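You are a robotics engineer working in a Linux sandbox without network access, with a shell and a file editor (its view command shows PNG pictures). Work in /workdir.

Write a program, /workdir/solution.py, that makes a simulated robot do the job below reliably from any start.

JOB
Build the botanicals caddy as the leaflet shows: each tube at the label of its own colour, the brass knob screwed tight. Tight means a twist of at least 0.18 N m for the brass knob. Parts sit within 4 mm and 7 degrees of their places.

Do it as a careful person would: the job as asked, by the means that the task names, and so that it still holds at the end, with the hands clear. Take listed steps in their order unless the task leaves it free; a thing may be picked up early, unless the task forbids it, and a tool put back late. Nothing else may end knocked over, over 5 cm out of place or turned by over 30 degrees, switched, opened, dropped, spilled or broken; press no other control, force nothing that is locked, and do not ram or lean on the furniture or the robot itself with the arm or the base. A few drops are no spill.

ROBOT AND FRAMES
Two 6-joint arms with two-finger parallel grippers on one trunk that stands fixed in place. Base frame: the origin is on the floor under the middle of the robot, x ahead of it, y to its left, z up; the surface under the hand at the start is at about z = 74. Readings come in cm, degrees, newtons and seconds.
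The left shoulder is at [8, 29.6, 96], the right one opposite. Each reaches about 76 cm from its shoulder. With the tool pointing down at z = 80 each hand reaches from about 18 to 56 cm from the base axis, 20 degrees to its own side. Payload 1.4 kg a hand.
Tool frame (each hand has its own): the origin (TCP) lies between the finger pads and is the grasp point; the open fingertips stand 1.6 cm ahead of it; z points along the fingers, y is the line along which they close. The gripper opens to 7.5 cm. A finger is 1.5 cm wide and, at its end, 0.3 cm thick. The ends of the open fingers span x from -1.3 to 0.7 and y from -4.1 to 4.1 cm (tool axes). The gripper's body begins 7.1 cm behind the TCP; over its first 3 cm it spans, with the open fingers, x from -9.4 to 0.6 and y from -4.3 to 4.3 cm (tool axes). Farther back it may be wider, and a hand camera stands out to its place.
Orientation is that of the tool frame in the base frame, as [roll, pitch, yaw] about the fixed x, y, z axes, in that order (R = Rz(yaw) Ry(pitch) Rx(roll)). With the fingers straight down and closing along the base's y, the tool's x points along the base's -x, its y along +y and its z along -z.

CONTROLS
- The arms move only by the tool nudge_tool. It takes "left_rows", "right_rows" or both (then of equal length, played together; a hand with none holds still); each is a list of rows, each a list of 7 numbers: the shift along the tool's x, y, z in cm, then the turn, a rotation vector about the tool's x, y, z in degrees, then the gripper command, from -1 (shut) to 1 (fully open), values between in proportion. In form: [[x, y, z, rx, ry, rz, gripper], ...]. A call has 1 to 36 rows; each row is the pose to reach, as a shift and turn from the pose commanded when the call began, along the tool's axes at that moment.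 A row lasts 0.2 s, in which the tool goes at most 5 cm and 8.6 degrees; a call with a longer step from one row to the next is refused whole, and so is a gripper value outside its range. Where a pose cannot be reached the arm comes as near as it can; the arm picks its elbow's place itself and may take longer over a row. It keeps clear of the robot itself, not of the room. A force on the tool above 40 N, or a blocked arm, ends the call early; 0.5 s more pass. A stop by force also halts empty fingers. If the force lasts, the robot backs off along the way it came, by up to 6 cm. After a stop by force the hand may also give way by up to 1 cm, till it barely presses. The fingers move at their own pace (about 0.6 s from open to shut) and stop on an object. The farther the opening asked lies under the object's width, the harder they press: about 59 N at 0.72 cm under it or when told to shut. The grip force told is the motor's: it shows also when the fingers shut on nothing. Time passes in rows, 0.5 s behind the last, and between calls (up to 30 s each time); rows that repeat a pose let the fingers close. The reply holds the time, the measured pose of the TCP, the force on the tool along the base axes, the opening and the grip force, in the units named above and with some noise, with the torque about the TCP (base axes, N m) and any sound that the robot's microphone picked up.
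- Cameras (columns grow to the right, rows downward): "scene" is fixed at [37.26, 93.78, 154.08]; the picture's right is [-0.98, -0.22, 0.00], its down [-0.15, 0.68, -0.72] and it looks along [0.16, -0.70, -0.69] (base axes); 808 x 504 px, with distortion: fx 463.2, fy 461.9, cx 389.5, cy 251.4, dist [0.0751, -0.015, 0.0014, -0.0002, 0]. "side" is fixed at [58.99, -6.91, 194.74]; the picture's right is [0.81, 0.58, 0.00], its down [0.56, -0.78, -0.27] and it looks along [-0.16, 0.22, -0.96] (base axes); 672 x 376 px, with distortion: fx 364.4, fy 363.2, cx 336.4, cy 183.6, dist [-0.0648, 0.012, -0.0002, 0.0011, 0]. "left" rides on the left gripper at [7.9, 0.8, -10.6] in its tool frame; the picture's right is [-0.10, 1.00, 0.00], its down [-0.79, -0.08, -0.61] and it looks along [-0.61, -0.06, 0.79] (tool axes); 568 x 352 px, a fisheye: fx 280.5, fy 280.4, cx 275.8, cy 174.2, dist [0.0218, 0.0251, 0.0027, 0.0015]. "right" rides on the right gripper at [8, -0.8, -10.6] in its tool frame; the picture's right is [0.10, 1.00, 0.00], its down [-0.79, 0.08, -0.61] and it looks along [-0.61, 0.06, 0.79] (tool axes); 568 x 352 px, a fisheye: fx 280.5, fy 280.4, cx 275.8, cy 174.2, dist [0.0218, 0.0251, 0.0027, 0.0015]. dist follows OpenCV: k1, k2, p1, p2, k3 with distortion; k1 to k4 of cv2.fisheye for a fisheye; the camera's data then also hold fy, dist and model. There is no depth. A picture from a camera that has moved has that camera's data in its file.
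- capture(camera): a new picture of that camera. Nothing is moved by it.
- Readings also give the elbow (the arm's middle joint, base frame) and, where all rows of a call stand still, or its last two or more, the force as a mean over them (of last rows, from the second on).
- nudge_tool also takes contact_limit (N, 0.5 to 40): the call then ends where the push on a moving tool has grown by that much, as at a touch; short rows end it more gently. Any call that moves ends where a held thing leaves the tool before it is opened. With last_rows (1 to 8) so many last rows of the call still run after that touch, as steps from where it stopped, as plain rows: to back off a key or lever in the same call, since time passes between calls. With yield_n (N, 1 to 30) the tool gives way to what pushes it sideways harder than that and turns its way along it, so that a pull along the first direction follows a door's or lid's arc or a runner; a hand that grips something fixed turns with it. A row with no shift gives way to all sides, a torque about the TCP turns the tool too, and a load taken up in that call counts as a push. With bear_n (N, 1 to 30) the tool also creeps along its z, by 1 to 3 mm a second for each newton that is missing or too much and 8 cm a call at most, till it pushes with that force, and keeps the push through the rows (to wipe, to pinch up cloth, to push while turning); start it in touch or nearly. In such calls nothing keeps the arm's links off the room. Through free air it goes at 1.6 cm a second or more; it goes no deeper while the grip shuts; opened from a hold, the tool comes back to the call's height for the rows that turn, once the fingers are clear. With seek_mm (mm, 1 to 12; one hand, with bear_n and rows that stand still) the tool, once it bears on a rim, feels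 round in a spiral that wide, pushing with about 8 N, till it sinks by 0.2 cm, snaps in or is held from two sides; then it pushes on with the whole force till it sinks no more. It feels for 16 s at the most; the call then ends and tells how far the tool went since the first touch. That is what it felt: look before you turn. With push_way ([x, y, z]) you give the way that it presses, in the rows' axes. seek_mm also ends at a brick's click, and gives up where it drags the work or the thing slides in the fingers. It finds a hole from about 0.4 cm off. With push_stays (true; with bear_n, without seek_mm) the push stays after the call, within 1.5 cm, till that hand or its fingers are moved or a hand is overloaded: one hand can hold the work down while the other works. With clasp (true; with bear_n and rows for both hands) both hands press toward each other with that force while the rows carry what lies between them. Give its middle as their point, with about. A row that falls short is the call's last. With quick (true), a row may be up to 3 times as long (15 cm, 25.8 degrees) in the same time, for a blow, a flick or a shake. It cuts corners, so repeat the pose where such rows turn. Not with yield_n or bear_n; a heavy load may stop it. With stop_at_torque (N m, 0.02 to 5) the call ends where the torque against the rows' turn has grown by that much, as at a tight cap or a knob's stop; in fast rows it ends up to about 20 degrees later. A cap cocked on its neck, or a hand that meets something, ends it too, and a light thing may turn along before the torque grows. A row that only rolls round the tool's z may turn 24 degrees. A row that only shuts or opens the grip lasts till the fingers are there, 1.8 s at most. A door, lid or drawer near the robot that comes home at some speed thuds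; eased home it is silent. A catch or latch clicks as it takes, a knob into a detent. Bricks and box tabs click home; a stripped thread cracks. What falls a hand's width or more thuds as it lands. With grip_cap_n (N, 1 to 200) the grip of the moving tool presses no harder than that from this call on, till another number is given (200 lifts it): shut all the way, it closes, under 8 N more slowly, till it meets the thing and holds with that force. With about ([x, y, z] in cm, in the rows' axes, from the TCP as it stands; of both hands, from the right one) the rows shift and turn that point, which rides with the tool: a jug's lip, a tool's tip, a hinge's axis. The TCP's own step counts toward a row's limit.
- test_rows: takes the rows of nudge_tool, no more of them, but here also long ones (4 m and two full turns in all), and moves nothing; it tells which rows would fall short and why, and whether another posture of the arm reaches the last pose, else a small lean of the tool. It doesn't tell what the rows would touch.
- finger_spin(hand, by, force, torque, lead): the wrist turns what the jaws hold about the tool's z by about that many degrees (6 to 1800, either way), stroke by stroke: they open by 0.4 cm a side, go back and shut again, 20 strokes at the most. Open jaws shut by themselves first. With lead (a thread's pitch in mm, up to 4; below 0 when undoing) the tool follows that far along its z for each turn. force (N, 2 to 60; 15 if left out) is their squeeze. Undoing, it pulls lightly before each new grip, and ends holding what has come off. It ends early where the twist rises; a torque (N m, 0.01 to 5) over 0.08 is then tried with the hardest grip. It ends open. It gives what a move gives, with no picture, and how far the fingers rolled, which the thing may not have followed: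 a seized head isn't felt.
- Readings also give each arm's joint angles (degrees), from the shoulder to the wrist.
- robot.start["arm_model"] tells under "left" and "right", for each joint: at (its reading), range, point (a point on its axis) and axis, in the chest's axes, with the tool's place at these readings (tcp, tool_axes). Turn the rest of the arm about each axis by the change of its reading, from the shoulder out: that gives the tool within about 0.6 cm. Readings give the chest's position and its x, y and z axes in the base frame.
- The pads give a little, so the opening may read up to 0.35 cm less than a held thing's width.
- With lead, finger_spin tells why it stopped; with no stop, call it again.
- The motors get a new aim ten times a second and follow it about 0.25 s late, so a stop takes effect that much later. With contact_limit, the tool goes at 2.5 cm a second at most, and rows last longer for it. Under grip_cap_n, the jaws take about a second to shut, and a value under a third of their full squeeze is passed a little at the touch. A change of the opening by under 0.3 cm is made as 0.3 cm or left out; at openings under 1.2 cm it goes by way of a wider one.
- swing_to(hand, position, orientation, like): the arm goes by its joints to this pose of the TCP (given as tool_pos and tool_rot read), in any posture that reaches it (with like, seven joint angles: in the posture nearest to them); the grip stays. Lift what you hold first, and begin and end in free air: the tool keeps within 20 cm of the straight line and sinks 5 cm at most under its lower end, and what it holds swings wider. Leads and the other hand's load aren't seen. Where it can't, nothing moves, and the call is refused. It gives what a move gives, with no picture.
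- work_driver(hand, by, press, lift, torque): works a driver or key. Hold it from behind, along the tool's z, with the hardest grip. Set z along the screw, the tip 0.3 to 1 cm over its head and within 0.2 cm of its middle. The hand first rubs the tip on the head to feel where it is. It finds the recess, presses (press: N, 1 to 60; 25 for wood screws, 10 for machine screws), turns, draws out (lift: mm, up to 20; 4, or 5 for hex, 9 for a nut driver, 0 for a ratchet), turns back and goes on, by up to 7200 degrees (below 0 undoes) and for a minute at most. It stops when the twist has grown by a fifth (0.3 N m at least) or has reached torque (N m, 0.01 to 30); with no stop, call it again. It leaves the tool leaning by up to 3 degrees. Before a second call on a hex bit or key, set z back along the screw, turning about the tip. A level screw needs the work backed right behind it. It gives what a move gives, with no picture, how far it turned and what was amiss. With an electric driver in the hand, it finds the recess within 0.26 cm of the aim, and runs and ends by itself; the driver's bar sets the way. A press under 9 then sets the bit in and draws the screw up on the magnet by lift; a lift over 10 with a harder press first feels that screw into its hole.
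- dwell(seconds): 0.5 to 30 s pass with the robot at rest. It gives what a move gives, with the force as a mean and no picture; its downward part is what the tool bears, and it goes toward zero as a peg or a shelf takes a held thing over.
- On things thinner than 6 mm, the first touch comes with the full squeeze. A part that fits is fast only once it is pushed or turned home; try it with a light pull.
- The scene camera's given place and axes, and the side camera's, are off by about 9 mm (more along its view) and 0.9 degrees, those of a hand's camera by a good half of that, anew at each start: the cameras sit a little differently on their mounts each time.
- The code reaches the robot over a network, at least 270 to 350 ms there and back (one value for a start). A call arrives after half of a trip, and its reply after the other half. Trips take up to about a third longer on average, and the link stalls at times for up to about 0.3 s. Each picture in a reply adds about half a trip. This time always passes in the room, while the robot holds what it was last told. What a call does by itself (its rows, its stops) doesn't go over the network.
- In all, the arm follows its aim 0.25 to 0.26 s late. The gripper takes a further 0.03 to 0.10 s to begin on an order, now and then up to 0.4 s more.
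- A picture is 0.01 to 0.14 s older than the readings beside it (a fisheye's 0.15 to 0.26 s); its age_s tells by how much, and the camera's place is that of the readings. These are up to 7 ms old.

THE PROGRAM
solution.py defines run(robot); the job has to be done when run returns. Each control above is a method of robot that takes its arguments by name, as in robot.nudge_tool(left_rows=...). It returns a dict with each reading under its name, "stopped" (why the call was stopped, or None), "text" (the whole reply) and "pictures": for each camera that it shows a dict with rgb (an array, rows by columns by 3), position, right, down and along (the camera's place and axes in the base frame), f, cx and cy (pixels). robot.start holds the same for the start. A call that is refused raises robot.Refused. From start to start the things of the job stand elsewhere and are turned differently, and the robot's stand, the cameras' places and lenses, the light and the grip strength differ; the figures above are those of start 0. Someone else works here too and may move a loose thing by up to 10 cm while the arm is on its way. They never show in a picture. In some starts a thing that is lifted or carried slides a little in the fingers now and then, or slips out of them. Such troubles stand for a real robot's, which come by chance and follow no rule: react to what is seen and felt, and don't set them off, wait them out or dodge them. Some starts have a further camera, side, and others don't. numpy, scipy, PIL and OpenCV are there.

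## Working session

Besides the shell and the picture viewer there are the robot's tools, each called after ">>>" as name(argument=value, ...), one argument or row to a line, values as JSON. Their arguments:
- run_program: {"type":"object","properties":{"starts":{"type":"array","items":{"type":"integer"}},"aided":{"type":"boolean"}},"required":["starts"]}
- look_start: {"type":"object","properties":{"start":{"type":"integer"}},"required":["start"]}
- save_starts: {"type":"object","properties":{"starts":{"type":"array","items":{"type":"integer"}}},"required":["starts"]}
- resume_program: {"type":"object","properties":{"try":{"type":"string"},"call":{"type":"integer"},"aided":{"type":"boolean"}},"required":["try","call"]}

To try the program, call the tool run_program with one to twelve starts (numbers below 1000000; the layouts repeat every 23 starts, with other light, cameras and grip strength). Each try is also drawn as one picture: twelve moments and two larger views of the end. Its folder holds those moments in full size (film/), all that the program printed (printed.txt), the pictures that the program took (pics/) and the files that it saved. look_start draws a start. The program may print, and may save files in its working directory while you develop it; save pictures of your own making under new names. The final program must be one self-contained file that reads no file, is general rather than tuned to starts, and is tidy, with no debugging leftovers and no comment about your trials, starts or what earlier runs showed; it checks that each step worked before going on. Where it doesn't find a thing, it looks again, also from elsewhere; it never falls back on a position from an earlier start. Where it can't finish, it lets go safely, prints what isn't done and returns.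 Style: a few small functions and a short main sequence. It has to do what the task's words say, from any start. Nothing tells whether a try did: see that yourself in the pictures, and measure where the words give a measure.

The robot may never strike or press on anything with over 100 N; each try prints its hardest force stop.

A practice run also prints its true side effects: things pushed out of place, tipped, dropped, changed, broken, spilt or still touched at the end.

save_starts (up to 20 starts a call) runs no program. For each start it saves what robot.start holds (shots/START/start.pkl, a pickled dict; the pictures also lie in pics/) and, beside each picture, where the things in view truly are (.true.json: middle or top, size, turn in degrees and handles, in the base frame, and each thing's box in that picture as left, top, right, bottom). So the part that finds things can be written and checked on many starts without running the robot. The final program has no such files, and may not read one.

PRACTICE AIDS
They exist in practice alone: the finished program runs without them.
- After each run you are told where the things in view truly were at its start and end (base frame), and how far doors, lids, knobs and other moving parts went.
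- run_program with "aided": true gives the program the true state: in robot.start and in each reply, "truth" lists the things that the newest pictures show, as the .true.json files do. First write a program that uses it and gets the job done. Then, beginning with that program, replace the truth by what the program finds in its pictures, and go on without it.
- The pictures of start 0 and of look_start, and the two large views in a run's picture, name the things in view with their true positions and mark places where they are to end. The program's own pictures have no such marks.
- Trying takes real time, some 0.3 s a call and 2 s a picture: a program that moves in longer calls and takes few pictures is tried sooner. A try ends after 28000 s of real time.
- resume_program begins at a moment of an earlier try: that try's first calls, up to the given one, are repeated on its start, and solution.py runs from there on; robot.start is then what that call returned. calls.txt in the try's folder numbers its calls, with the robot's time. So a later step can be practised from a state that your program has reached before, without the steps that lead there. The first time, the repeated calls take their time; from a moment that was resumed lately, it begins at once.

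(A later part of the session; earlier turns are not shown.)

>>> run_program(
  starts=[1000,1001,1002,1003,1004,1005,1006,1007,1008,1009,1010,1011],
)

```text
start 1000: the program ran to its end; ended at 1243 s after 590 calls; force stops 0; side effects: none; picture: runs/033_start1000/film.png
truly, at the start (base frame, cm): marble caddy base middle [45.3, 5.0, 81.1], turned -163.0 degrees; walnut sleeve middle [77.9, 30.5, 76.1], turned 54.0 degrees; walnut sleeve middle [60.9, 15.9, 76.1], turned -116.0 degrees; bamboo guide plate middle [56.4, 27.8, 75.2], turned 84.0 degrees; blue-capped pea flower tube middle [51.3, -23.4, 79.8], turned -85.0 degrees; red-capped hibiscus tube middle [71.3, -9.0, 79.8], turned -124.0 degrees; yellow-capped chamomile tube middle [48.5, -18.5, 79.8], turned -67.0 degrees; purple-capped lavender tube middle [73.1, -3.7, 79.8], turned -106.0 degrees; green-capped mint tube middle [45.7, -13.7, 79.8], turned -49.0 degrees; pink-capped rose tube middle [54.1, -28.2, 79.8], turned -40.0 degrees; orange-capped calendula tube middle [69.6, -14.3, 79.8], turned -79.0 degrees; brass knob middle [59.7, 41.9, 75.8], turned 36.0 degrees; bamboo tube holder middle [49.9, -21.0, 75.3], turned -60.0 degrees
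truly, at the end (base frame, cm): marble caddy base middle [45.3, 5.0, 81.1], turned -163.0 degrees; walnut sleeve middle [45.3, 4.9, 84.7], turned -105.0 degrees; bamboo guide plate middle [45.4, 4.9, 81.4], turned 43.0 degrees; blue-capped pea flower tube middle [43.6, 10.5, 80.1], turned -80.0 degrees; red-capped hibiscus tube middle [39.9, 7.1, 80.1], turned -94.0 degrees; yellow-capped chamomile tube middle [40.4, 2.0, 80.1], turned -36.0 degrees; purple-capped lavender tube middle [44.5, -0.8, 80.1], turned -93.0 degrees; green-capped mint tube middle [49.4, 0.7, 80.1], turned -45.0 degrees; pink-capped rose tube middle [51.0, 5.4, 80.1], turned -44.0 degrees; orange-capped calendula tube middle [48.7, 9.7, 80.1], turned -49.0 degrees; brass knob middle [45.3, 4.9, 88.6], turned -19.0 degrees; bamboo tube holder middle [49.8, -21.0, 75.3], turned -60.0 degrees
Looking again: the sleeve is not where it should be.
The caddy is built and its knob is tight.

start 1001: the program ran to its end; ended at 1279 s after 586 calls; force stops 0; side effects: none; picture: runs/033_start1001/film.png
truly, at the start (base frame, cm): marble caddy base middle [45.4, 4.3, 81.1], turned -92.0 degrees; walnut sleeve middle [48.7, 43.4, 76.1], turned -132.0 degrees; walnut sleeve middle [23.9, 18.5, 76.1], turned -66.0 degrees; bamboo guide plate middle [46.2, 28.3, 75.2], turned -85.0 degrees; blue-capped pea flower tube middle [37.5, -22.0, 79.8], turned -107.0 degrees; red-capped hibiscus tube middle [56.2, -20.5, 79.8], turned -110.0 degrees; yellow-capped chamomile tube middle [36.7, -16.4, 79.8], turned -89.0 degrees; purple-capped lavender tube middle [56.6, -14.9, 79.8], turned -92.0 degrees; green-capped mint tube middle [35.9, -10.9, 79.8], turned -71.0 degrees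; pink-capped rose tube middle [38.2, -27.5, 79.8], turned -62.0 degrees; orange-capped calendula tube middle [55.8, -26.1, 79.8], turned -65.0 degrees; brass knob middle [52.7, 48.9, 75.8], turned -149.0 degrees; bamboo tube holder middle [37.1, -19.2, 75.3], turned -82.0 degrees; bamboo tube holder middle [56.2, -20.5, 75.3], turned -94.0 degrees
truly, at the end (base frame, cm): marble caddy base middle [45.4, 4.2, 81.1], turned -92.0 degrees; walnut sleeve middle [45.5, 4.2, 84.7], turned 26.0 degrees; bamboo guide plate middle [45.4, 4.3, 81.4], turned -93.0 degrees; blue-capped pea flower tube middle [39.7, 4.6, 80.1], turned -75.0 degrees; red-capped hibiscus tube middle [41.7, -0.1, 80.1], turned -87.0 degrees; yellow-capped chamomile tube middle [46.6, -1.5, 80.1], turned -73.0 degrees; purple-capped lavender tube middle [50.7, 1.6, 80.1], turned -43.0 degrees; green-capped mint tube middle [50.7, 6.6, 80.1], turned -56.0 degrees; pink-capped rose tube middle [47.0, 10.0, 80.1], turned -21.0 degrees; orange-capped calendula tube middle [42.0, 9.0, 80.1], turned -24.0 degrees; brass knob middle [45.5, 4.2, 88.6], turned 86.0 degrees; bamboo tube holder middle [37.0, -19.2, 75.3], turned -82.0 degrees; bamboo tube holder middle [56.1, -20.5, 75.3], turned -94.0 degrees
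Looking again: the knob is not in the fingers.
The caddy is built and its knob is tight.

start 1002: the program ran to its end; ended at 1199 s after 570 calls; force stops 0; side effects: none; picture: runs/033_start1002/film.png
truly, at the start (base frame, cm): marble caddy base middle [52.0, 4.3, 81.1], turned -84.0 degrees; walnut sleeve middle [46.0, 19.3, 76.1], turned -72.0 degrees; walnut sleeve middle [67.2, 39.7, 76.1], turned 49.0 degrees; bamboo guide plate middle [45.4, 31.1, 75.2], turned -85.0 degrees; blue-capped pea flower tube middle [40.3, -26.6, 79.8], turned -98.0 degrees; red-capped hibiscus tube middle [58.1, -19.6, 79.8], turned -94.0 degrees; yellow-capped chamomile tube middle [38.7, -21.3, 79.8], turned -80.0 degrees; purple-capped lavender tube middle [56.9, -14.2, 79.8], turned -76.0 degrees; green-capped mint tube middle [37.0, -15.9, 79.8], turned -62.0 degrees; pink-capped rose tube middle [41.9, -32.0, 79.8], turned -53.0 degrees; orange-capped calendula tube middle [59.3, -25.1, 79.8], turned -49.0 degrees; brass knob middle [62.0, 33.7, 75.8], turned 85.0 degrees; bamboo tube holder middle [39.5, -24.0, 75.3], turned -73.0 degrees
truly, at the end (base frame, cm): marble caddy base middle [52.0, 4.3, 81.1], turned -84.0 degrees; walnut sleeve middle [52.1, 4.3, 84.7], turned -74.0 degrees; walnut sleeve middle [52.0, 4.3, 78.1], turned 13.0 degrees; bamboo guide plate middle [52.1, 4.3, 81.4], turned -137.0 degrees; blue-capped pea flower tube middle [46.4, 3.8, 80.1], turned -67.0 degrees; red-capped hibiscus tube middle [48.9, -0.4, 80.1], turned -80.0 degrees; yellow-capped chamomile tube middle [53.8, -1.3, 80.1], turned -66.0 degrees; purple-capped lavender tube middle [57.6, 2.2, 80.1], turned -37.0 degrees; green-capped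 mint tube middle [57.1, 7.3, 80.1], turned -48.0 degrees; pink-capped rose tube middle [52.9, 10.1, 80.1], turned -47.0 degrees; orange-capped calendula tube middle [48.1, 8.6, 80.1], turned -25.0 degrees; brass knob middle [52.1, 4.3, 88.6], turned 39.0 degrees; bamboo tube holder middle [39.4, -24.0, 75.3], turned -73.0 degrees; bamboo tube holder middle [57.9, -19.7, 75.3], turned -78.0 degrees
The caddy is built and its knob is tight.

start 1003: the program ran to its end; ended at 1257 s after 628 calls; force stops 0; side effects: none; picture: runs/033_start1003/film.png
truly, at the start (base frame, cm): marble caddy base middle [59.3, -6.2, 81.1], turned -175.0 degrees; walnut sleeve middle [69.4, 30.4, 76.1], turned -64.0 degrees; walnut sleeve middle [39.3, 27.4, 76.1], turned 72.0 degrees; bamboo guide plate middle [52.6, 18.2, 75.2], turned 80.0 degrees; blue-capped pea flower tube middle [38.6, -30.4, 79.8], turned -126.0 degrees; red-capped hibiscus tube middle [48.8, -32.4, 79.8], turned -105.0 degrees; yellow-capped chamomile tube middle [39.7, -24.9, 79.8], turned -108.0 degrees; purple-capped lavender tube middle [48.8, -26.8, 79.8], turned -87.0 degrees; green-capped mint tube middle [40.8, -19.4, 79.8], turned -90.0 degrees; pink-capped rose tube middle [37.5, -35.9, 79.8], turned -81.0 degrees; orange-capped calendula tube middle [48.9, -38.0, 79.8], turned -60.0 degrees; brass knob middle [74.0, 13.4, 75.8], turned -91.0 degrees; bamboo tube holder middle [39.1, -27.7, 75.3], turned -101.0 degrees; bamboo tube holder middle [48.8, -32.4, 75.3], turned -89.0 degrees; bamboo valve holder middle [-12.0, -63.7, 75.1], turned 180.0 degrees
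truly, at the end (base frame, cm): marble caddy base middle [59.3, -6.2, 81.1], turned -175.0 degrees; walnut sleeve middle [59.4, -6.3, 78.1], turned -101.0 degrees; walnut sleeve middle [59.4, -6.3, 84.7], turned 10.0 degrees; bamboo guide plate middle [59.4, -6.3, 81.4], turned 30.0 degrees; blue-capped pea flower tube middle [58.8, -0.5, 80.1], turned -100.0 degrees; red-capped hibiscus tube middle [54.5, -3.0, 80.1], turned -79.0 degrees; yellow-capped chamomile tube middle [53.8, -8.0, 80.1], turned -82.0 degrees; purple-capped lavender tube middle [57.2, -11.8, 80.1], turned -79.0 degrees; green-capped mint tube middle [62.3, -11.3, 80.1], turned -73.0 degrees; pink-capped rose tube middle [65.1, -7.2, 80.1], turned -43.0 degrees; orange-capped calendula tube middle [63.6, -2.4, 80.1], turned -17.0 degrees; brass knob middle [59.3, -6.3, 88.6], turned -124.0 degrees; bamboo tube holder middle [39.0, -27.7, 75.3], turned -101.0 degrees; bamboo tube holder middle [48.7, -32.4, 75.3], turned -90.0 degrees
The caddy is built and its knob is tight.

start 1004: the program ran to its end; ended at 1146 s after 559 calls; force stops 0; side effects: none; picture: runs/033_start1004/film.png
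truly, at the start (base frame, cm): marble caddy base middle [47.1, 4.0, 81.1], turned -89.0 degrees; walnut sleeve middle [25.6, 23.6, 76.1], turned -130.0 degrees; walnut sleeve middle [48.3, 50.0, 76.1], turned 83.0 degrees; bamboo guide plate middle [52.5, 29.7, 75.2], turned 108.0 degrees; blue-capped pea flower tube middle [39.9, -24.8, 79.8], turned -114.0 degrees; red-capped hibiscus tube middle [58.2, -22.3, 79.8], turned -89.0 degrees; yellow-capped chamomile tube middle [39.7, -19.2, 79.8], turned -96.0 degrees; purple-capped lavender tube middle [56.6, -16.9, 79.8], turned -71.0 degrees; green-capped mint tube middle [39.6, -13.6, 79.8], turned -78.0 degrees; pink-capped rose tube middle [40.0, -30.4, 79.8], turned -69.0 degrees; orange-capped calendula tube middle [59.8, -27.7, 79.8], turned -44.0 degrees; brass knob middle [56.4, 43.5, 75.8], turned 151.0 degrees; bamboo tube holder middle [39.8, -22.0, 75.3], turned -89.0 degrees
truly, at the end (base frame, cm): marble caddy base middle [47.1, 3.9, 81.1], turned -89.0 degrees; walnut sleeve middle [47.1, 4.0, 84.7], turned -87.0 degrees; walnut sleeve middle [47.1, 4.0, 78.1], turned 36.0 degrees; bamboo guide plate middle [47.1, 4.0, 81.4], turned 117.0 degrees; blue-capped pea flower tube middle [41.4, 3.9, 80.1], turned -87.0 degrees; red-capped hibiscus tube middle [43.7, -0.6, 80.1], turned -63.0 degrees; yellow-capped chamomile tube middle [48.6, -1.6, 80.1], turned -77.0 degrees; purple-capped lavender tube middle [52.5, 1.5, 80.1], turned -36.0 degrees; green-capped mint tube middle [52.3, 6.6, 80.1], turned -59.0 degrees; pink-capped rose tube middle [48.4, 9.7, 80.1], turned -16.0 degrees; orange-capped calendula tube middle [43.4, 8.5, 80.1], turned -17.0 degrees; brass knob middle [47.1, 3.9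, 88.6], turned 94.0 degrees; bamboo tube holder middle [39.7, -22.0, 75.3], turned -88.0 degrees; bamboo tube holder middle [58.1, -22.3, 75.3], turned -73.0 degrees
The caddy is built and its knob is tight.

start 1005: the program ran to its end; ended at 1156 s after 573 calls; force stops 0; side effects: none; picture: runs/033_start1005/film.png
truly, at the start (base frame, cm): marble caddy base middle [46.9, -1.2, 81.1], turned -4.0 degrees; walnut sleeve middle [73.3, 13.7, 76.1], turned -104.0 degrees; walnut sleeve middle [58.6, 35.0, 76.1], turned -108.0 degrees; bamboo guide plate middle [49.9, 21.7, 75.2], turned -177.0 degrees; blue-capped pea flower tube middle [46.6, -27.7, 79.8], turned -91.0 degrees; red-capped hibiscus tube middle [68.3, -22.2, 79.8], turned -102.0 degrees; yellow-capped chamomile tube middle [44.3, -22.6, 79.8], turned -73.0 degrees; purple-capped lavender tube middle [67.9, -16.6, 79.8], turned -84.0 degrees; green-capped mint tube middle [42.0, -17.5, 79.8], turned -55.0 degrees; pink-capped rose tube middle [48.9, -32.8, 79.8], turned -46.0 degrees; orange-capped calendula tube middle [68.6, -27.8, 79.8], turned -57.0 degrees; brass knob middle [73.8, 24.4, 75.8], turned -63.0 degrees; bamboo tube holder middle [45.5, -25.1, 75.3], turned -66.0 degrees; bamboo tube holder middle [68.3, -22.2, 75.3], turned -86.0 degrees
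truly, at the end (base frame, cm): marble caddy base middle [46.9, -1.2, 81.1], turned -4.0 degrees; walnut sleeve middle [46.9, -1.2, 78.1], turned -120.0 degrees; walnut sleeve middle [46.9, -1.2, 84.7], turned -145.0 degrees; bamboo guide plate middle [46.9, -1.2, 81.4], turned 151.0 degrees; blue-capped pea flower tube middle [46.6, -6.9, 80.1], turned -73.0 degrees; red-capped hibiscus tube middle [51.3, -5.0, 80.1], turned -76.0 degrees; yellow-capped chamomile tube middle [52.5, -0.2, 80.1], turned -64.0 degrees; purple-capped lavender tube middle [49.8, 3.9, 80.1], turned -42.0 degrees; green-capped mint tube middle [44.8, 4.3, 80.1], turned -37.0 degrees; pink-capped rose tube middle [41.3, 0.4, 80.1], turned -11.0 degrees; orange-capped calendula tube middle [42.2, -4.4, 80.1], turned -22.0 degrees; brass knob middle [46.9, -1.2, 88.6], turned -109.0 degrees; bamboo tube holder middle [45.4, -25.2, 75.3], turned -66.0 degrees
The caddy is built and its knob is tight.

start 1006: the program ran to its end; ended at 1244 s after 613 calls; force stops 0; side effects: none; picture: runs/033_start1006/film.png
truly, at the start (base frame, cm): marble caddy base middle [62.0, -6.1, 81.1], turned -179.0 degrees; walnut sleeve middle [53.1, 30.5, 76.1], turned 71.0 degrees; walnut sleeve middle [39.6, 24.3, 76.1], turned 114.0 degrees; bamboo guide plate middle [55.0, 17.2, 75.2], turned -82.0 degrees; blue-capped pea flower tube middle [40.4, -21.6, 79.8], turned -127.0 degrees; red-capped hibiscus tube middle [55.6, -29.3, 79.8], turned -127.0 degrees; yellow-capped chamomile tube middle [41.6, -16.1, 79.8], turned -109.0 degrees; purple-capped lavender tube middle [57.6, -24.0, 79.8], turned -109.0 degrees; green-capped mint tube middle [42.8, -10.7, 79.8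], turned -91.0 degrees; pink-capped rose tube middle [39.3, -27.1, 79.8], turned -82.0 degrees; orange-capped calendula tube middle [53.6, -34.5, 79.8], turned -82.0 degrees; brass knob middle [72.8, 24.9, 75.8], turned 124.0 degrees; bamboo tube holder middle [41.0, -18.9, 75.3], turned -102.0 degrees; bamboo valve holder middle [-7.0, -63.7, 75.1], turned 180.0 degrees
truly, at the end (base frame, cm): marble caddy base middle [62.0, -6.0, 81.1], turned -179.0 degrees; walnut sleeve middle [62.1, -6.1, 78.1], turned 40.0 degrees; walnut sleeve middle [62.0, -6.2, 84.7], turned 49.0 degrees; bamboo guide plate middle [62.0, -6.1, 81.4], turned -129.0 degrees; blue-capped pea flower tube middle [62.0, -0.3, 80.1], turned -113.0 degrees; red-capped hibiscus tube middle [57.6, -2.6, 80.1], turned -97.0 degrees; yellow-capped chamomile tube middle [56.4, -7.4, 80.1], turned -95.0 degrees; purple-capped lavender tube middle [59.6, -11.3, 80.1], turned -104.0 degrees; green-capped mint tube middle [64.7, -11.4, 80.1], turned -120.0 degrees; pink-capped rose tube middle [67.8, -7.3, 80.1], turned -6.0 degrees; orange-capped calendula tube middle [66.4, -2.4, 80.2], turned -34.0 degrees; brass knob middle [62.0, -6.1, 88.6], turned 79.0 degrees; bamboo tube holder middle [40.9, -18.9, 75.3], turned -102.0 degrees; bamboo tube holder middle [55.5, -29.3, 75.3], turned -111.0 degrees
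The caddy is built and its knob is tight.

start 1007: the program ran to its end; ended at 1168 s after 573 calls; force stops 0; side effects: none; picture: runs/033_start1007/film.png
truly, at the start (base frame, cm): marble caddy base middle [56.1, -1.9, 81.1], turned 89.0 degrees; walnut sleeve middle [45.8, 45.0, 76.1], turned 81.0 degrees; walnut sleeve middle [33.3, 29.1, 76.1], turned -84.0 degrees; bamboo guide plate middle [53.6, 25.2, 75.2], turned 77.0 degrees; blue-capped pea flower tube middle [39.6, -29.6, 79.8], turned -119.0 degrees; red-capped hibiscus tube middle [55.8, -23.8, 79.8], turned -82.0 degrees; yellow-capped chamomile tube middle [40.1, -24.0, 79.8], turned -101.0 degrees; purple-capped lavender tube middle [53.5, -18.7, 79.8], turned -64.0 degrees; green-capped mint tube middle [40.5, -18.4, 79.8], turned -83.0 degrees; pink-capped rose tube middle [39.2, -35.2, 79.8], turned -74.0 degrees; orange-capped calendula tube middle [58.1, -28.9, 79.8], turned -37.0 degrees; brass knob middle [67.3, 37.3, 75.8], turned -18.0 degrees; bamboo tube holder middle [39.8, -26.8, 75.3], turned -94.0 degrees; bamboo tube holder middle [55.8, -23.8, 75.3], turned -66.0 degrees
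truly, at the end (base frame, cm): marble caddy base middle [56.1, -1.9, 81.1], turned 89.0 degrees; walnut sleeve middle [56.1, -1.9, 78.1], turned 32.0 degrees; walnut sleeve middle [56.1, -1.9, 84.7], turned -154.0 degrees; bamboo guide plate middle [56.1, -1.9, 81.4], turned 37.0 degrees; blue-capped pea flower tube middle [62.0, -2.1, 80.1], turned -112.0 degrees; red-capped hibiscus tube middle [59.8, 2.4, 80.1], turned -58.0 degrees; yellow-capped chamomile tube middle [54.9, 3.9, 80.1], turned -85.0 degrees; purple-capped lavender tube middle [50.9, 0.8, 80.1], turned -40.0 degrees; green-capped mint tube middle [50.9, -4.3, 80.1], turned -85.0 degrees; pink-capped rose tube middle [54.5, -7.5, 80.1], turned -50.0 degrees; orange-capped calendula tube middle [59.7, -6.5, 80.1], turned -12.0 degrees; brass knob middle [56.1, -1.9, 88.6], turned -69.0 degrees; bamboo tube holder middle [39.8, -26.8, 75.3], turned -94.0 degrees; bamboo tube holder middle [55.6, -23.8, 75.3], turned -66.0 degrees
The caddy is built and its knob is tight.

start 1008: the program ran to its end; ended at 1179 s after 585 calls; force stops 0; side effects: none; picture: runs/033_start1008/film.png
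truly, at the start (base frame, cm): marble caddy base middle [52.1, 4.2, 81.1], turned -89.0 degrees; walnut sleeve middle [53.1, 45.2, 76.1], turned 79.0 degrees; walnut sleeve middle [59.1, 45.1, 76.1], turned -14.0 degrees; bamboo guide plate middle [45.4, 27.3, 75.2], turned -92.0 degrees; blue-capped pea flower tube middle [34.3, -23.6, 79.8], turned -120.0 degrees; red-capped hibiscus tube middle [56.9, -19.5, 79.8], turned -104.0 degrees; yellow-capped chamomile tube middle [34.8, -18.0, 79.8], turned -102.0 degrees; purple-capped lavender tube middle [56.7, -13.9, 79.8], turned -86.0 degrees; green-capped mint tube middle [35.3, -12.4, 79.8], turned -84.0 degrees; pink-capped rose tube middle [33.8, -29.1, 79.8], turned -75.0 degrees; orange-capped calendula tube middle [57.1, -25.1, 79.8], turned -59.0 degrees; brass knob middle [61.9, 26.6, 75.8], turned -111.0 degrees; bamboo tube holder middle [34.6, -20.8, 75.3], turned -95.0 degrees
truly, at the end (base frame, cm): marble caddy base middle [52.1, 4.2, 81.1], turned -89.0 degrees; walnut sleeve middle [52.2, 4.2, 84.7], turned 36.0 degrees; walnut sleeve middle [52.2, 4.2, 78.1], turned -55.0 degrees; bamboo guide plate middle [52.1, 4.2, 81.4], turned -141.0 degrees; blue-capped pea flower tube middle [46.3, 4.1, 80.1], turned -93.0 degrees; red-capped hibiscus tube middle [48.7, -0.3, 80.1], turned -86.0 degrees; yellow-capped chamomile tube middle [53.6, -1.3, 80.1], turned -76.0 degrees; purple-capped lavender tube middle [57.6, 1.8, 80.1], turned -43.0 degrees; green-capped mint tube middle [57.4, 6.9, 80.1], turned -109.0 degrees; pink-capped rose tube middle [53.4, 9.9, 80.1], turned -15.0 degrees; orange-capped calendula tube middle [48.5, 8.6, 80.1], turned -32.0 degrees; brass knob middle [52.2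, 4.2, 88.6], turned -152.0 degrees; bamboo tube holder middle [34.5, -20.8, 75.3], turned -95.0 degrees; bamboo tube holder middle [56.7, -19.5, 75.3], turned -88.0 degrees
The caddy is built and its knob is tight.

start 1009: the program ran to its end; ended at 1187 s after 581 calls; force stops 0; side effects: none; picture: runs/033_start1009/film.png
truly, at the start (base frame, cm): marble caddy base middle [51.9, 4.5, 81.1], turned -88.0 degrees; walnut sleeve middle [34.0, 28.5, 76.1], turned -172.0 degrees; walnut sleeve middle [51.4, 21.0, 76.1], turned -130.0 degrees; bamboo guide plate middle [63.4, 30.5, 75.2], turned 5.0 degrees; blue-capped pea flower tube middle [32.7, -21.3, 79.8], turned -102.0 degrees; red-capped hibiscus tube middle [47.9, -17.8, 79.8], turned -86.0 degrees; yellow-capped chamomile tube middle [31.4, -15.9, 79.8], turned -84.0 degrees; purple-capped lavender tube middle [46.0, -12.6, 79.8], turned -68.0 degrees; green-capped mint tube middle [30.2, -10.4, 79.8], turned -66.0 degrees; pink-capped rose tube middle [33.9, -26.8, 79.8], turned -57.0 degrees; orange-capped calendula tube middle [49.8, -23.1, 79.8], turned -41.0 degrees; brass knob middle [49.8, 43.0, 75.8], turned 143.0 degrees; bamboo tube holder middle [32.0, -18.6, 75.3], turned -77.0 degrees; bamboo tube holder middle [47.9, -17.8, 75.3], turned -70.0 degrees
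truly, at the end (base frame, cm): marble caddy base middle [51.9, 4.5, 81.1], turned -88.0 degrees; walnut sleeve middle [51.9, 4.5, 84.7], turned 173.0 degrees; walnut sleeve middle [51.9, 4.6, 78.1], turned -137.0 degrees; bamboo guide plate middle [51.9, 4.5, 81.4], turned -37.0 degrees; blue-capped pea flower tube middle [46.1, 4.4, 80.1], turned -83.0 degrees; red-capped hibiscus tube middle [48.5, -0.1, 80.1], turned -76.0 degrees; yellow-capped chamomile tube middle [53.4, -1.2, 80.1], turned -74.0 degrees; purple-capped lavender tube middle [57.3, 2.1, 80.1], turned -7.0 degrees; green-capped mint tube middle [57.0, 7.3, 80.1], turned -119.0 degrees; pink-capped rose tube middle [53.1, 10.2, 80.1], turned -4.0 degrees; orange-capped calendula tube middle [48.2, 9.0, 80.1], turned -22.0 degrees; brass knob middle [51.9, 4.5, 88.6], turned 85.0 degrees; bamboo tube holder middle [32.0, -18.6, 75.3], turned -77.0 degrees; bamboo tube holder middle [47.8, -17.9, 75.3], turned -71.0 degrees
The caddy is built and its knob is tight.

start 1010: the program ran to its end; ended at 1250 s after 577 calls; force stops 0; side effects: none; picture: runs/033_start1010/film.png
truly, at the start (base frame, cm): marble caddy base middle [45.8, 4.5, 81.1], turned 7.0 degrees; walnut sleeve middle [31.3, 23.2, 76.1], turned -1.0 degrees; walnut sleeve middle [31.1, 42.3, 76.1], turned -99.0 degrees; bamboo guide plate middle [51.1, 25.8, 75.2], turned 176.0 degrees; blue-capped pea flower tube middle [38.2, -21.7, 79.8], turned -147.0 degrees; red-capped hibiscus tube middle [61.6, -19.9, 79.8], turned -83.0 degrees; yellow-capped chamomile tube middle [41.2, -16.9, 79.8], turned -129.0 degrees; purple-capped lavender tube middle [59.4, -14.7, 79.8], turned -65.0 degrees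; green-capped mint tube middle [44.2, -12.2, 79.8], turned -111.0 degrees; pink-capped rose tube middle [35.3, -26.4, 79.8], turned -102.0 degrees; orange-capped calendula tube middle [63.8, -25.0, 79.8], turned -38.0 degrees; brass knob middle [68.8, 41.5, 75.8], turned -36.0 degrees; bamboo tube holder middle [39.7, -19.3, 75.3], turned -122.0 degrees
truly, at the end (base frame, cm): marble caddy base middle [38.5, 6.2, 81.1], turned 8.0 degrees; walnut sleeve middle [38.5, 6.3, 84.7], turned -20.0 degrees; walnut sleeve middle [38.5, 6.2, 78.1], turned 149.0 degrees; bamboo guide plate middle [38.5, 6.3, 81.4], turned 162.0 degrees; blue-capped pea flower tube middle [39.3, 0.5, 80.1], turned -127.0 degrees; red-capped hibiscus tube middle [43.5, 3.3, 80.1], turned -44.0 degrees; yellow-capped chamomile tube middle [43.8, 8.2, 80.1], turned -99.0 degrees; purple-capped lavender tube middle [40.4, 11.7, 80.1], turned -26.0 degrees; green-capped mint tube middle [35.3, 11.0, 80.1], turned -90.0 degrees; pink-capped rose tube middle [32.7, 6.6, 80.1], turned -64.0 degrees; orange-capped calendula tube middle [34.5, 2.0, 80.1], turned 1.0 degrees; brass knob middle [38.5, 6.2, 88.6], turned -91.0 degrees; bamboo tube holder middle [39.7, -19.3, 75.3], turned -122.0 degrees; bamboo tube holder middle [61.4, -19.9, 75.3], turned -66.0 degrees
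Looking again: the base is not where it should be.
The caddy is built and its knob is tight.

start 1011: the program ran to its end; ended at 1217 s after 579 calls; force stops 0; side effects: none; picture: runs/033_start1011/film.png
truly, at the start (base frame, cm): marble caddy base middle [53.7, -5.3, 81.1], turned -87.0 degrees; walnut sleeve middle [27.2, 24.4, 76.1], turned -1.0 degrees; walnut sleeve middle [50.2, 32.4, 76.1], turned -131.0 degrees; bamboo guide plate middle [52.0, 17.2, 75.2], turned -103.0 degrees; blue-capped pea flower tube middle [35.1, -24.3, 79.8], turned -102.0 degrees; red-capped hibiscus tube middle [47.1, -33.4, 79.8], turned -94.0 degrees; yellow-capped chamomile tube middle [33.8, -18.9, 79.8], turned -84.0 degrees; purple-capped lavender tube middle [45.9, -27.9, 79.8], turned -76.0 degrees; green-capped mint tube middle [32.5, -13.4, 79.8], turned -66.0 degrees; pink-capped rose tube middle [36.4, -29.8, 79.8], turned -57.0 degrees; orange-capped calendula tube middle [48.3, -38.9, 79.8], turned -49.0 degrees; brass knob middle [37.3, 28.1, 75.8], turned 58.0 degrees; bamboo tube holder middle [34.5, -21.6, 75.3], turned -77.0 degrees; bamboo tube holder middle [47.1, -33.4, 75.3], turned -78.0 degrees
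truly, at the end (base frame, cm): marble caddy base middle [53.6, -5.3, 81.1], turned -87.0 degrees; walnut sleeve middle [53.8, -5.2, 84.7], turned 27.0 degrees; walnut sleeve middle [53.8, -5.2, 78.1], turned -143.0 degrees; bamboo guide plate middle [53.7, -5.2, 81.4], turned -139.0 degrees; blue-capped pea flower tube middle [48.0, -5.5, 80.1], turned -90.0 degrees; red-capped hibiscus tube middle [50.4, -10.1, 80.1], turned -73.0 degrees; yellow-capped chamomile tube middle [55.4, -10.8, 80.1], turned -79.0 degrees; purple-capped lavender tube middle [59.1, -7.5, 80.1], turned -28.0 degrees; green-capped mint tube middle [58.8, -2.4, 80.1], turned -62.0 degrees; pink-capped rose tube middle [54.6, 0.6, 80.1], turned -10.0 degrees; orange-capped calendula tube middle [49.8, -1.0, 80.1], turned -28.0 degrees; brass knob middle [53.7, -5.3, 88.6], turned 2.0 degrees; bamboo tube holder middle [34.4, -21.6, 75.3], turned -77.0 degrees; bamboo tube holder middle [46.9, -33.4, 75.3], turned -78.0 degrees
The caddy is built and its knob is tight.
```

```bash
cd /workdir && ls runs/033_start1001 runs/033_start1001/film && tail -22 runs/033_start1001/calls.txt | cut -c1-250; cat > tmp/chk.py <<'EOF'
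import numpy as np
# base x,y,yaw ; tubes blue..orange ; plate x,y,yaw
D={1000:((45.3,5.0,-163),[(43.6,10.5),(39.9,7.1),(40.4,2.0),(44.5,-0.8),(49.4,0.7),(51.0,5.4),(48.7,9.7)],43),
1001:((45.4,4.2,-92),[(39.7,4.6),(41.7,-0.1),(46.6,-1.5),(50.7,1.6),(50.7,6.6),(47.0,10.0),(42.0,9.0)],-93),
1002:((52.0,4.3,-84),[(46.4,3.8),(48.9,-0.4),(53.8,-1.3),(57.6,2.2),(57.1,7.3),(52.9,10.1),(48.1,8.6)],-137),
1003:((59.3,-6.2,-175),[(58.8,-0.5),(54.5,-3.0),(53.8,-8.0),(57.2,-11.8),(62.3,-11.3),(65.1,-7.2),(63.6,-2.4)],30),
1004:((47.1,3.9,-89),[(41.4,3.9),(43.7,-0.6),(48.6,-1.6),(52.5,1.5),(52.3,6.6),(48.4,9.7),(43.4,8.5)],117),
1005:((46.9,-1.2,-4),[(46.6,-6.9),(51.3,-5.0),(52.5,-0.2),(49.8,3.9),(44.8,4.3),(41.3,0.4),(42.2,-4.4)],151),
1006:((62.0,-6.0,-179),[(62.0,-0.3),(57.6,-2.6),(56.4,-7.4),(59.6,-11.3),(64.7,-11.4),(67.8,-7.3),(66.4,-2.4)],-129),
1007:((56.1,-1.9,89),[(62.0,-2.1),(59.8,2.4),(54.9,3.9),(50.9,0.8),(50.9,-4.3),(54.5,-7.5),(59.7,-6.5)],37),
1008:((52.1,4.2,-89),[(46.3,4.1),(48.7,-0.3),(53.6,-1.3),(57.6,1.8),(57.4,6.9),(53.4,9.9),(48.5,8.6)],-141),
1009:((51.9,4.5,-88),[(46.1,4.4),(48.5,-0.1),(53.4,-1.2),(57.3,2.1),(57.0,7.3),(53.1,10.2),(48.2,9.0)],-37),
1010:((38.5,6.2,8),[(39.3,0.5),(43.5,3.3),(43.8,8.2),(40.4,11.7),(35.3,11.0),(32.7,6.6),(34.5,2.0)],162),
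1011:((53.6,-5.3,-87),[(48.0,-5.5),(50.4,-10.1),(55.4,-10.8),(59.1,-7.5),(58.8,-2.4),(54.6,0.6),(49.8,-1.0)],-139)}
S=360/7
for k,((x,y,a),T,p) in D.items():
    w=x+1j*y+5.8*np.exp(1j*np.radians(a-90+S*np.arange(7))); t=np.array([complex(*q) for q in T])
    print(k,(abs(t-w)*10).round(1),'plate yaw off %.1f'%((p-a+S/2)%S-S/2))
EOF
python3 tmp/chk.py
```

```text
runs/033_start1001:
calls.txt
film
film.png
pics
printed.txt
solution.py

runs/033_start1001/film:
00_0s.png
01_42s.png
02_87s.png
03_157s.png
04_219s.png
05_362s.png
06_503s.png
07_768s.png
08_858s.png
09_912s.png
10_1131s.png
11_1279s.png
565 1233.8 s nudge_tool
566 1235.0 s nudge_tool
567 1241.5 s nudge_tool
568 1242.8 s nudge_tool
569 1244.0 s nudge_tool
570 1245.7 s nudge_tool
571 1249.2 s nudge_tool
572 1250.4 s nudge_tool
573 1254.9 s nudge_tool
574 1256.6 s nudge_tool
575 1258.3 s nudge_tool
576 1259.5 s nudge_tool
577 1261.6 s nudge_tool
578 1262.8 s nudge_tool
579 1264.4 s nudge_tool
580 1265.7 s nudge_tool
581 1267.7 s nudge_tool
582 1269.0 s dwell
583 1269.4 s capture
584 1275.0 s nudge_tool
585 1276.1 s swing_to
586 1278.8 s nudge_tool
1000 [0.5 0.3 1.7 1.  1.7 0.9 1.5] plate yaw off 0.3
1001 [2.2 1.3 1.1 1.9 0.7 2.2 1.5] plate yaw off -1.0
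1002 [2.  1.9 1.3 2.  1.7 2.1 2.4] plate yaw off -1.6
1003 [0.8 0.3 0.3 1.8 1.2 2.1 2.2] plate yaw off -0.7
1004 [1.4 1.7 1.7 1.3 0.9 1.6 1.3] plate yaw off 0.3
1005 [1.4 1.8 1.7 0.7 1.2 1.  1.2] plate yaw off 0.7
1006 [1.4 2.4 0.3 0.4 2.4 1.6 1.2] plate yaw off -1.4
1007 [1.4 1.7 1.2 0.9 0.7 2.1 0.6] plate yaw off -0.6
1008 [0.  1.7 1.7 2.3 1.5 1.1 1.2] plate yaw off -0.6
1009 [1.  0.8 0.9 1.1 1.1 1.1 1.2] plate yaw off -0.4
1010 [0.4 0.5 1.4 1.4 0.3 0.9 0.2] plate yaw off -0.3
1011 [2.2 1.9 2.3 1.5 1.6 1.9 0.6] plate yaw off -0.6
```

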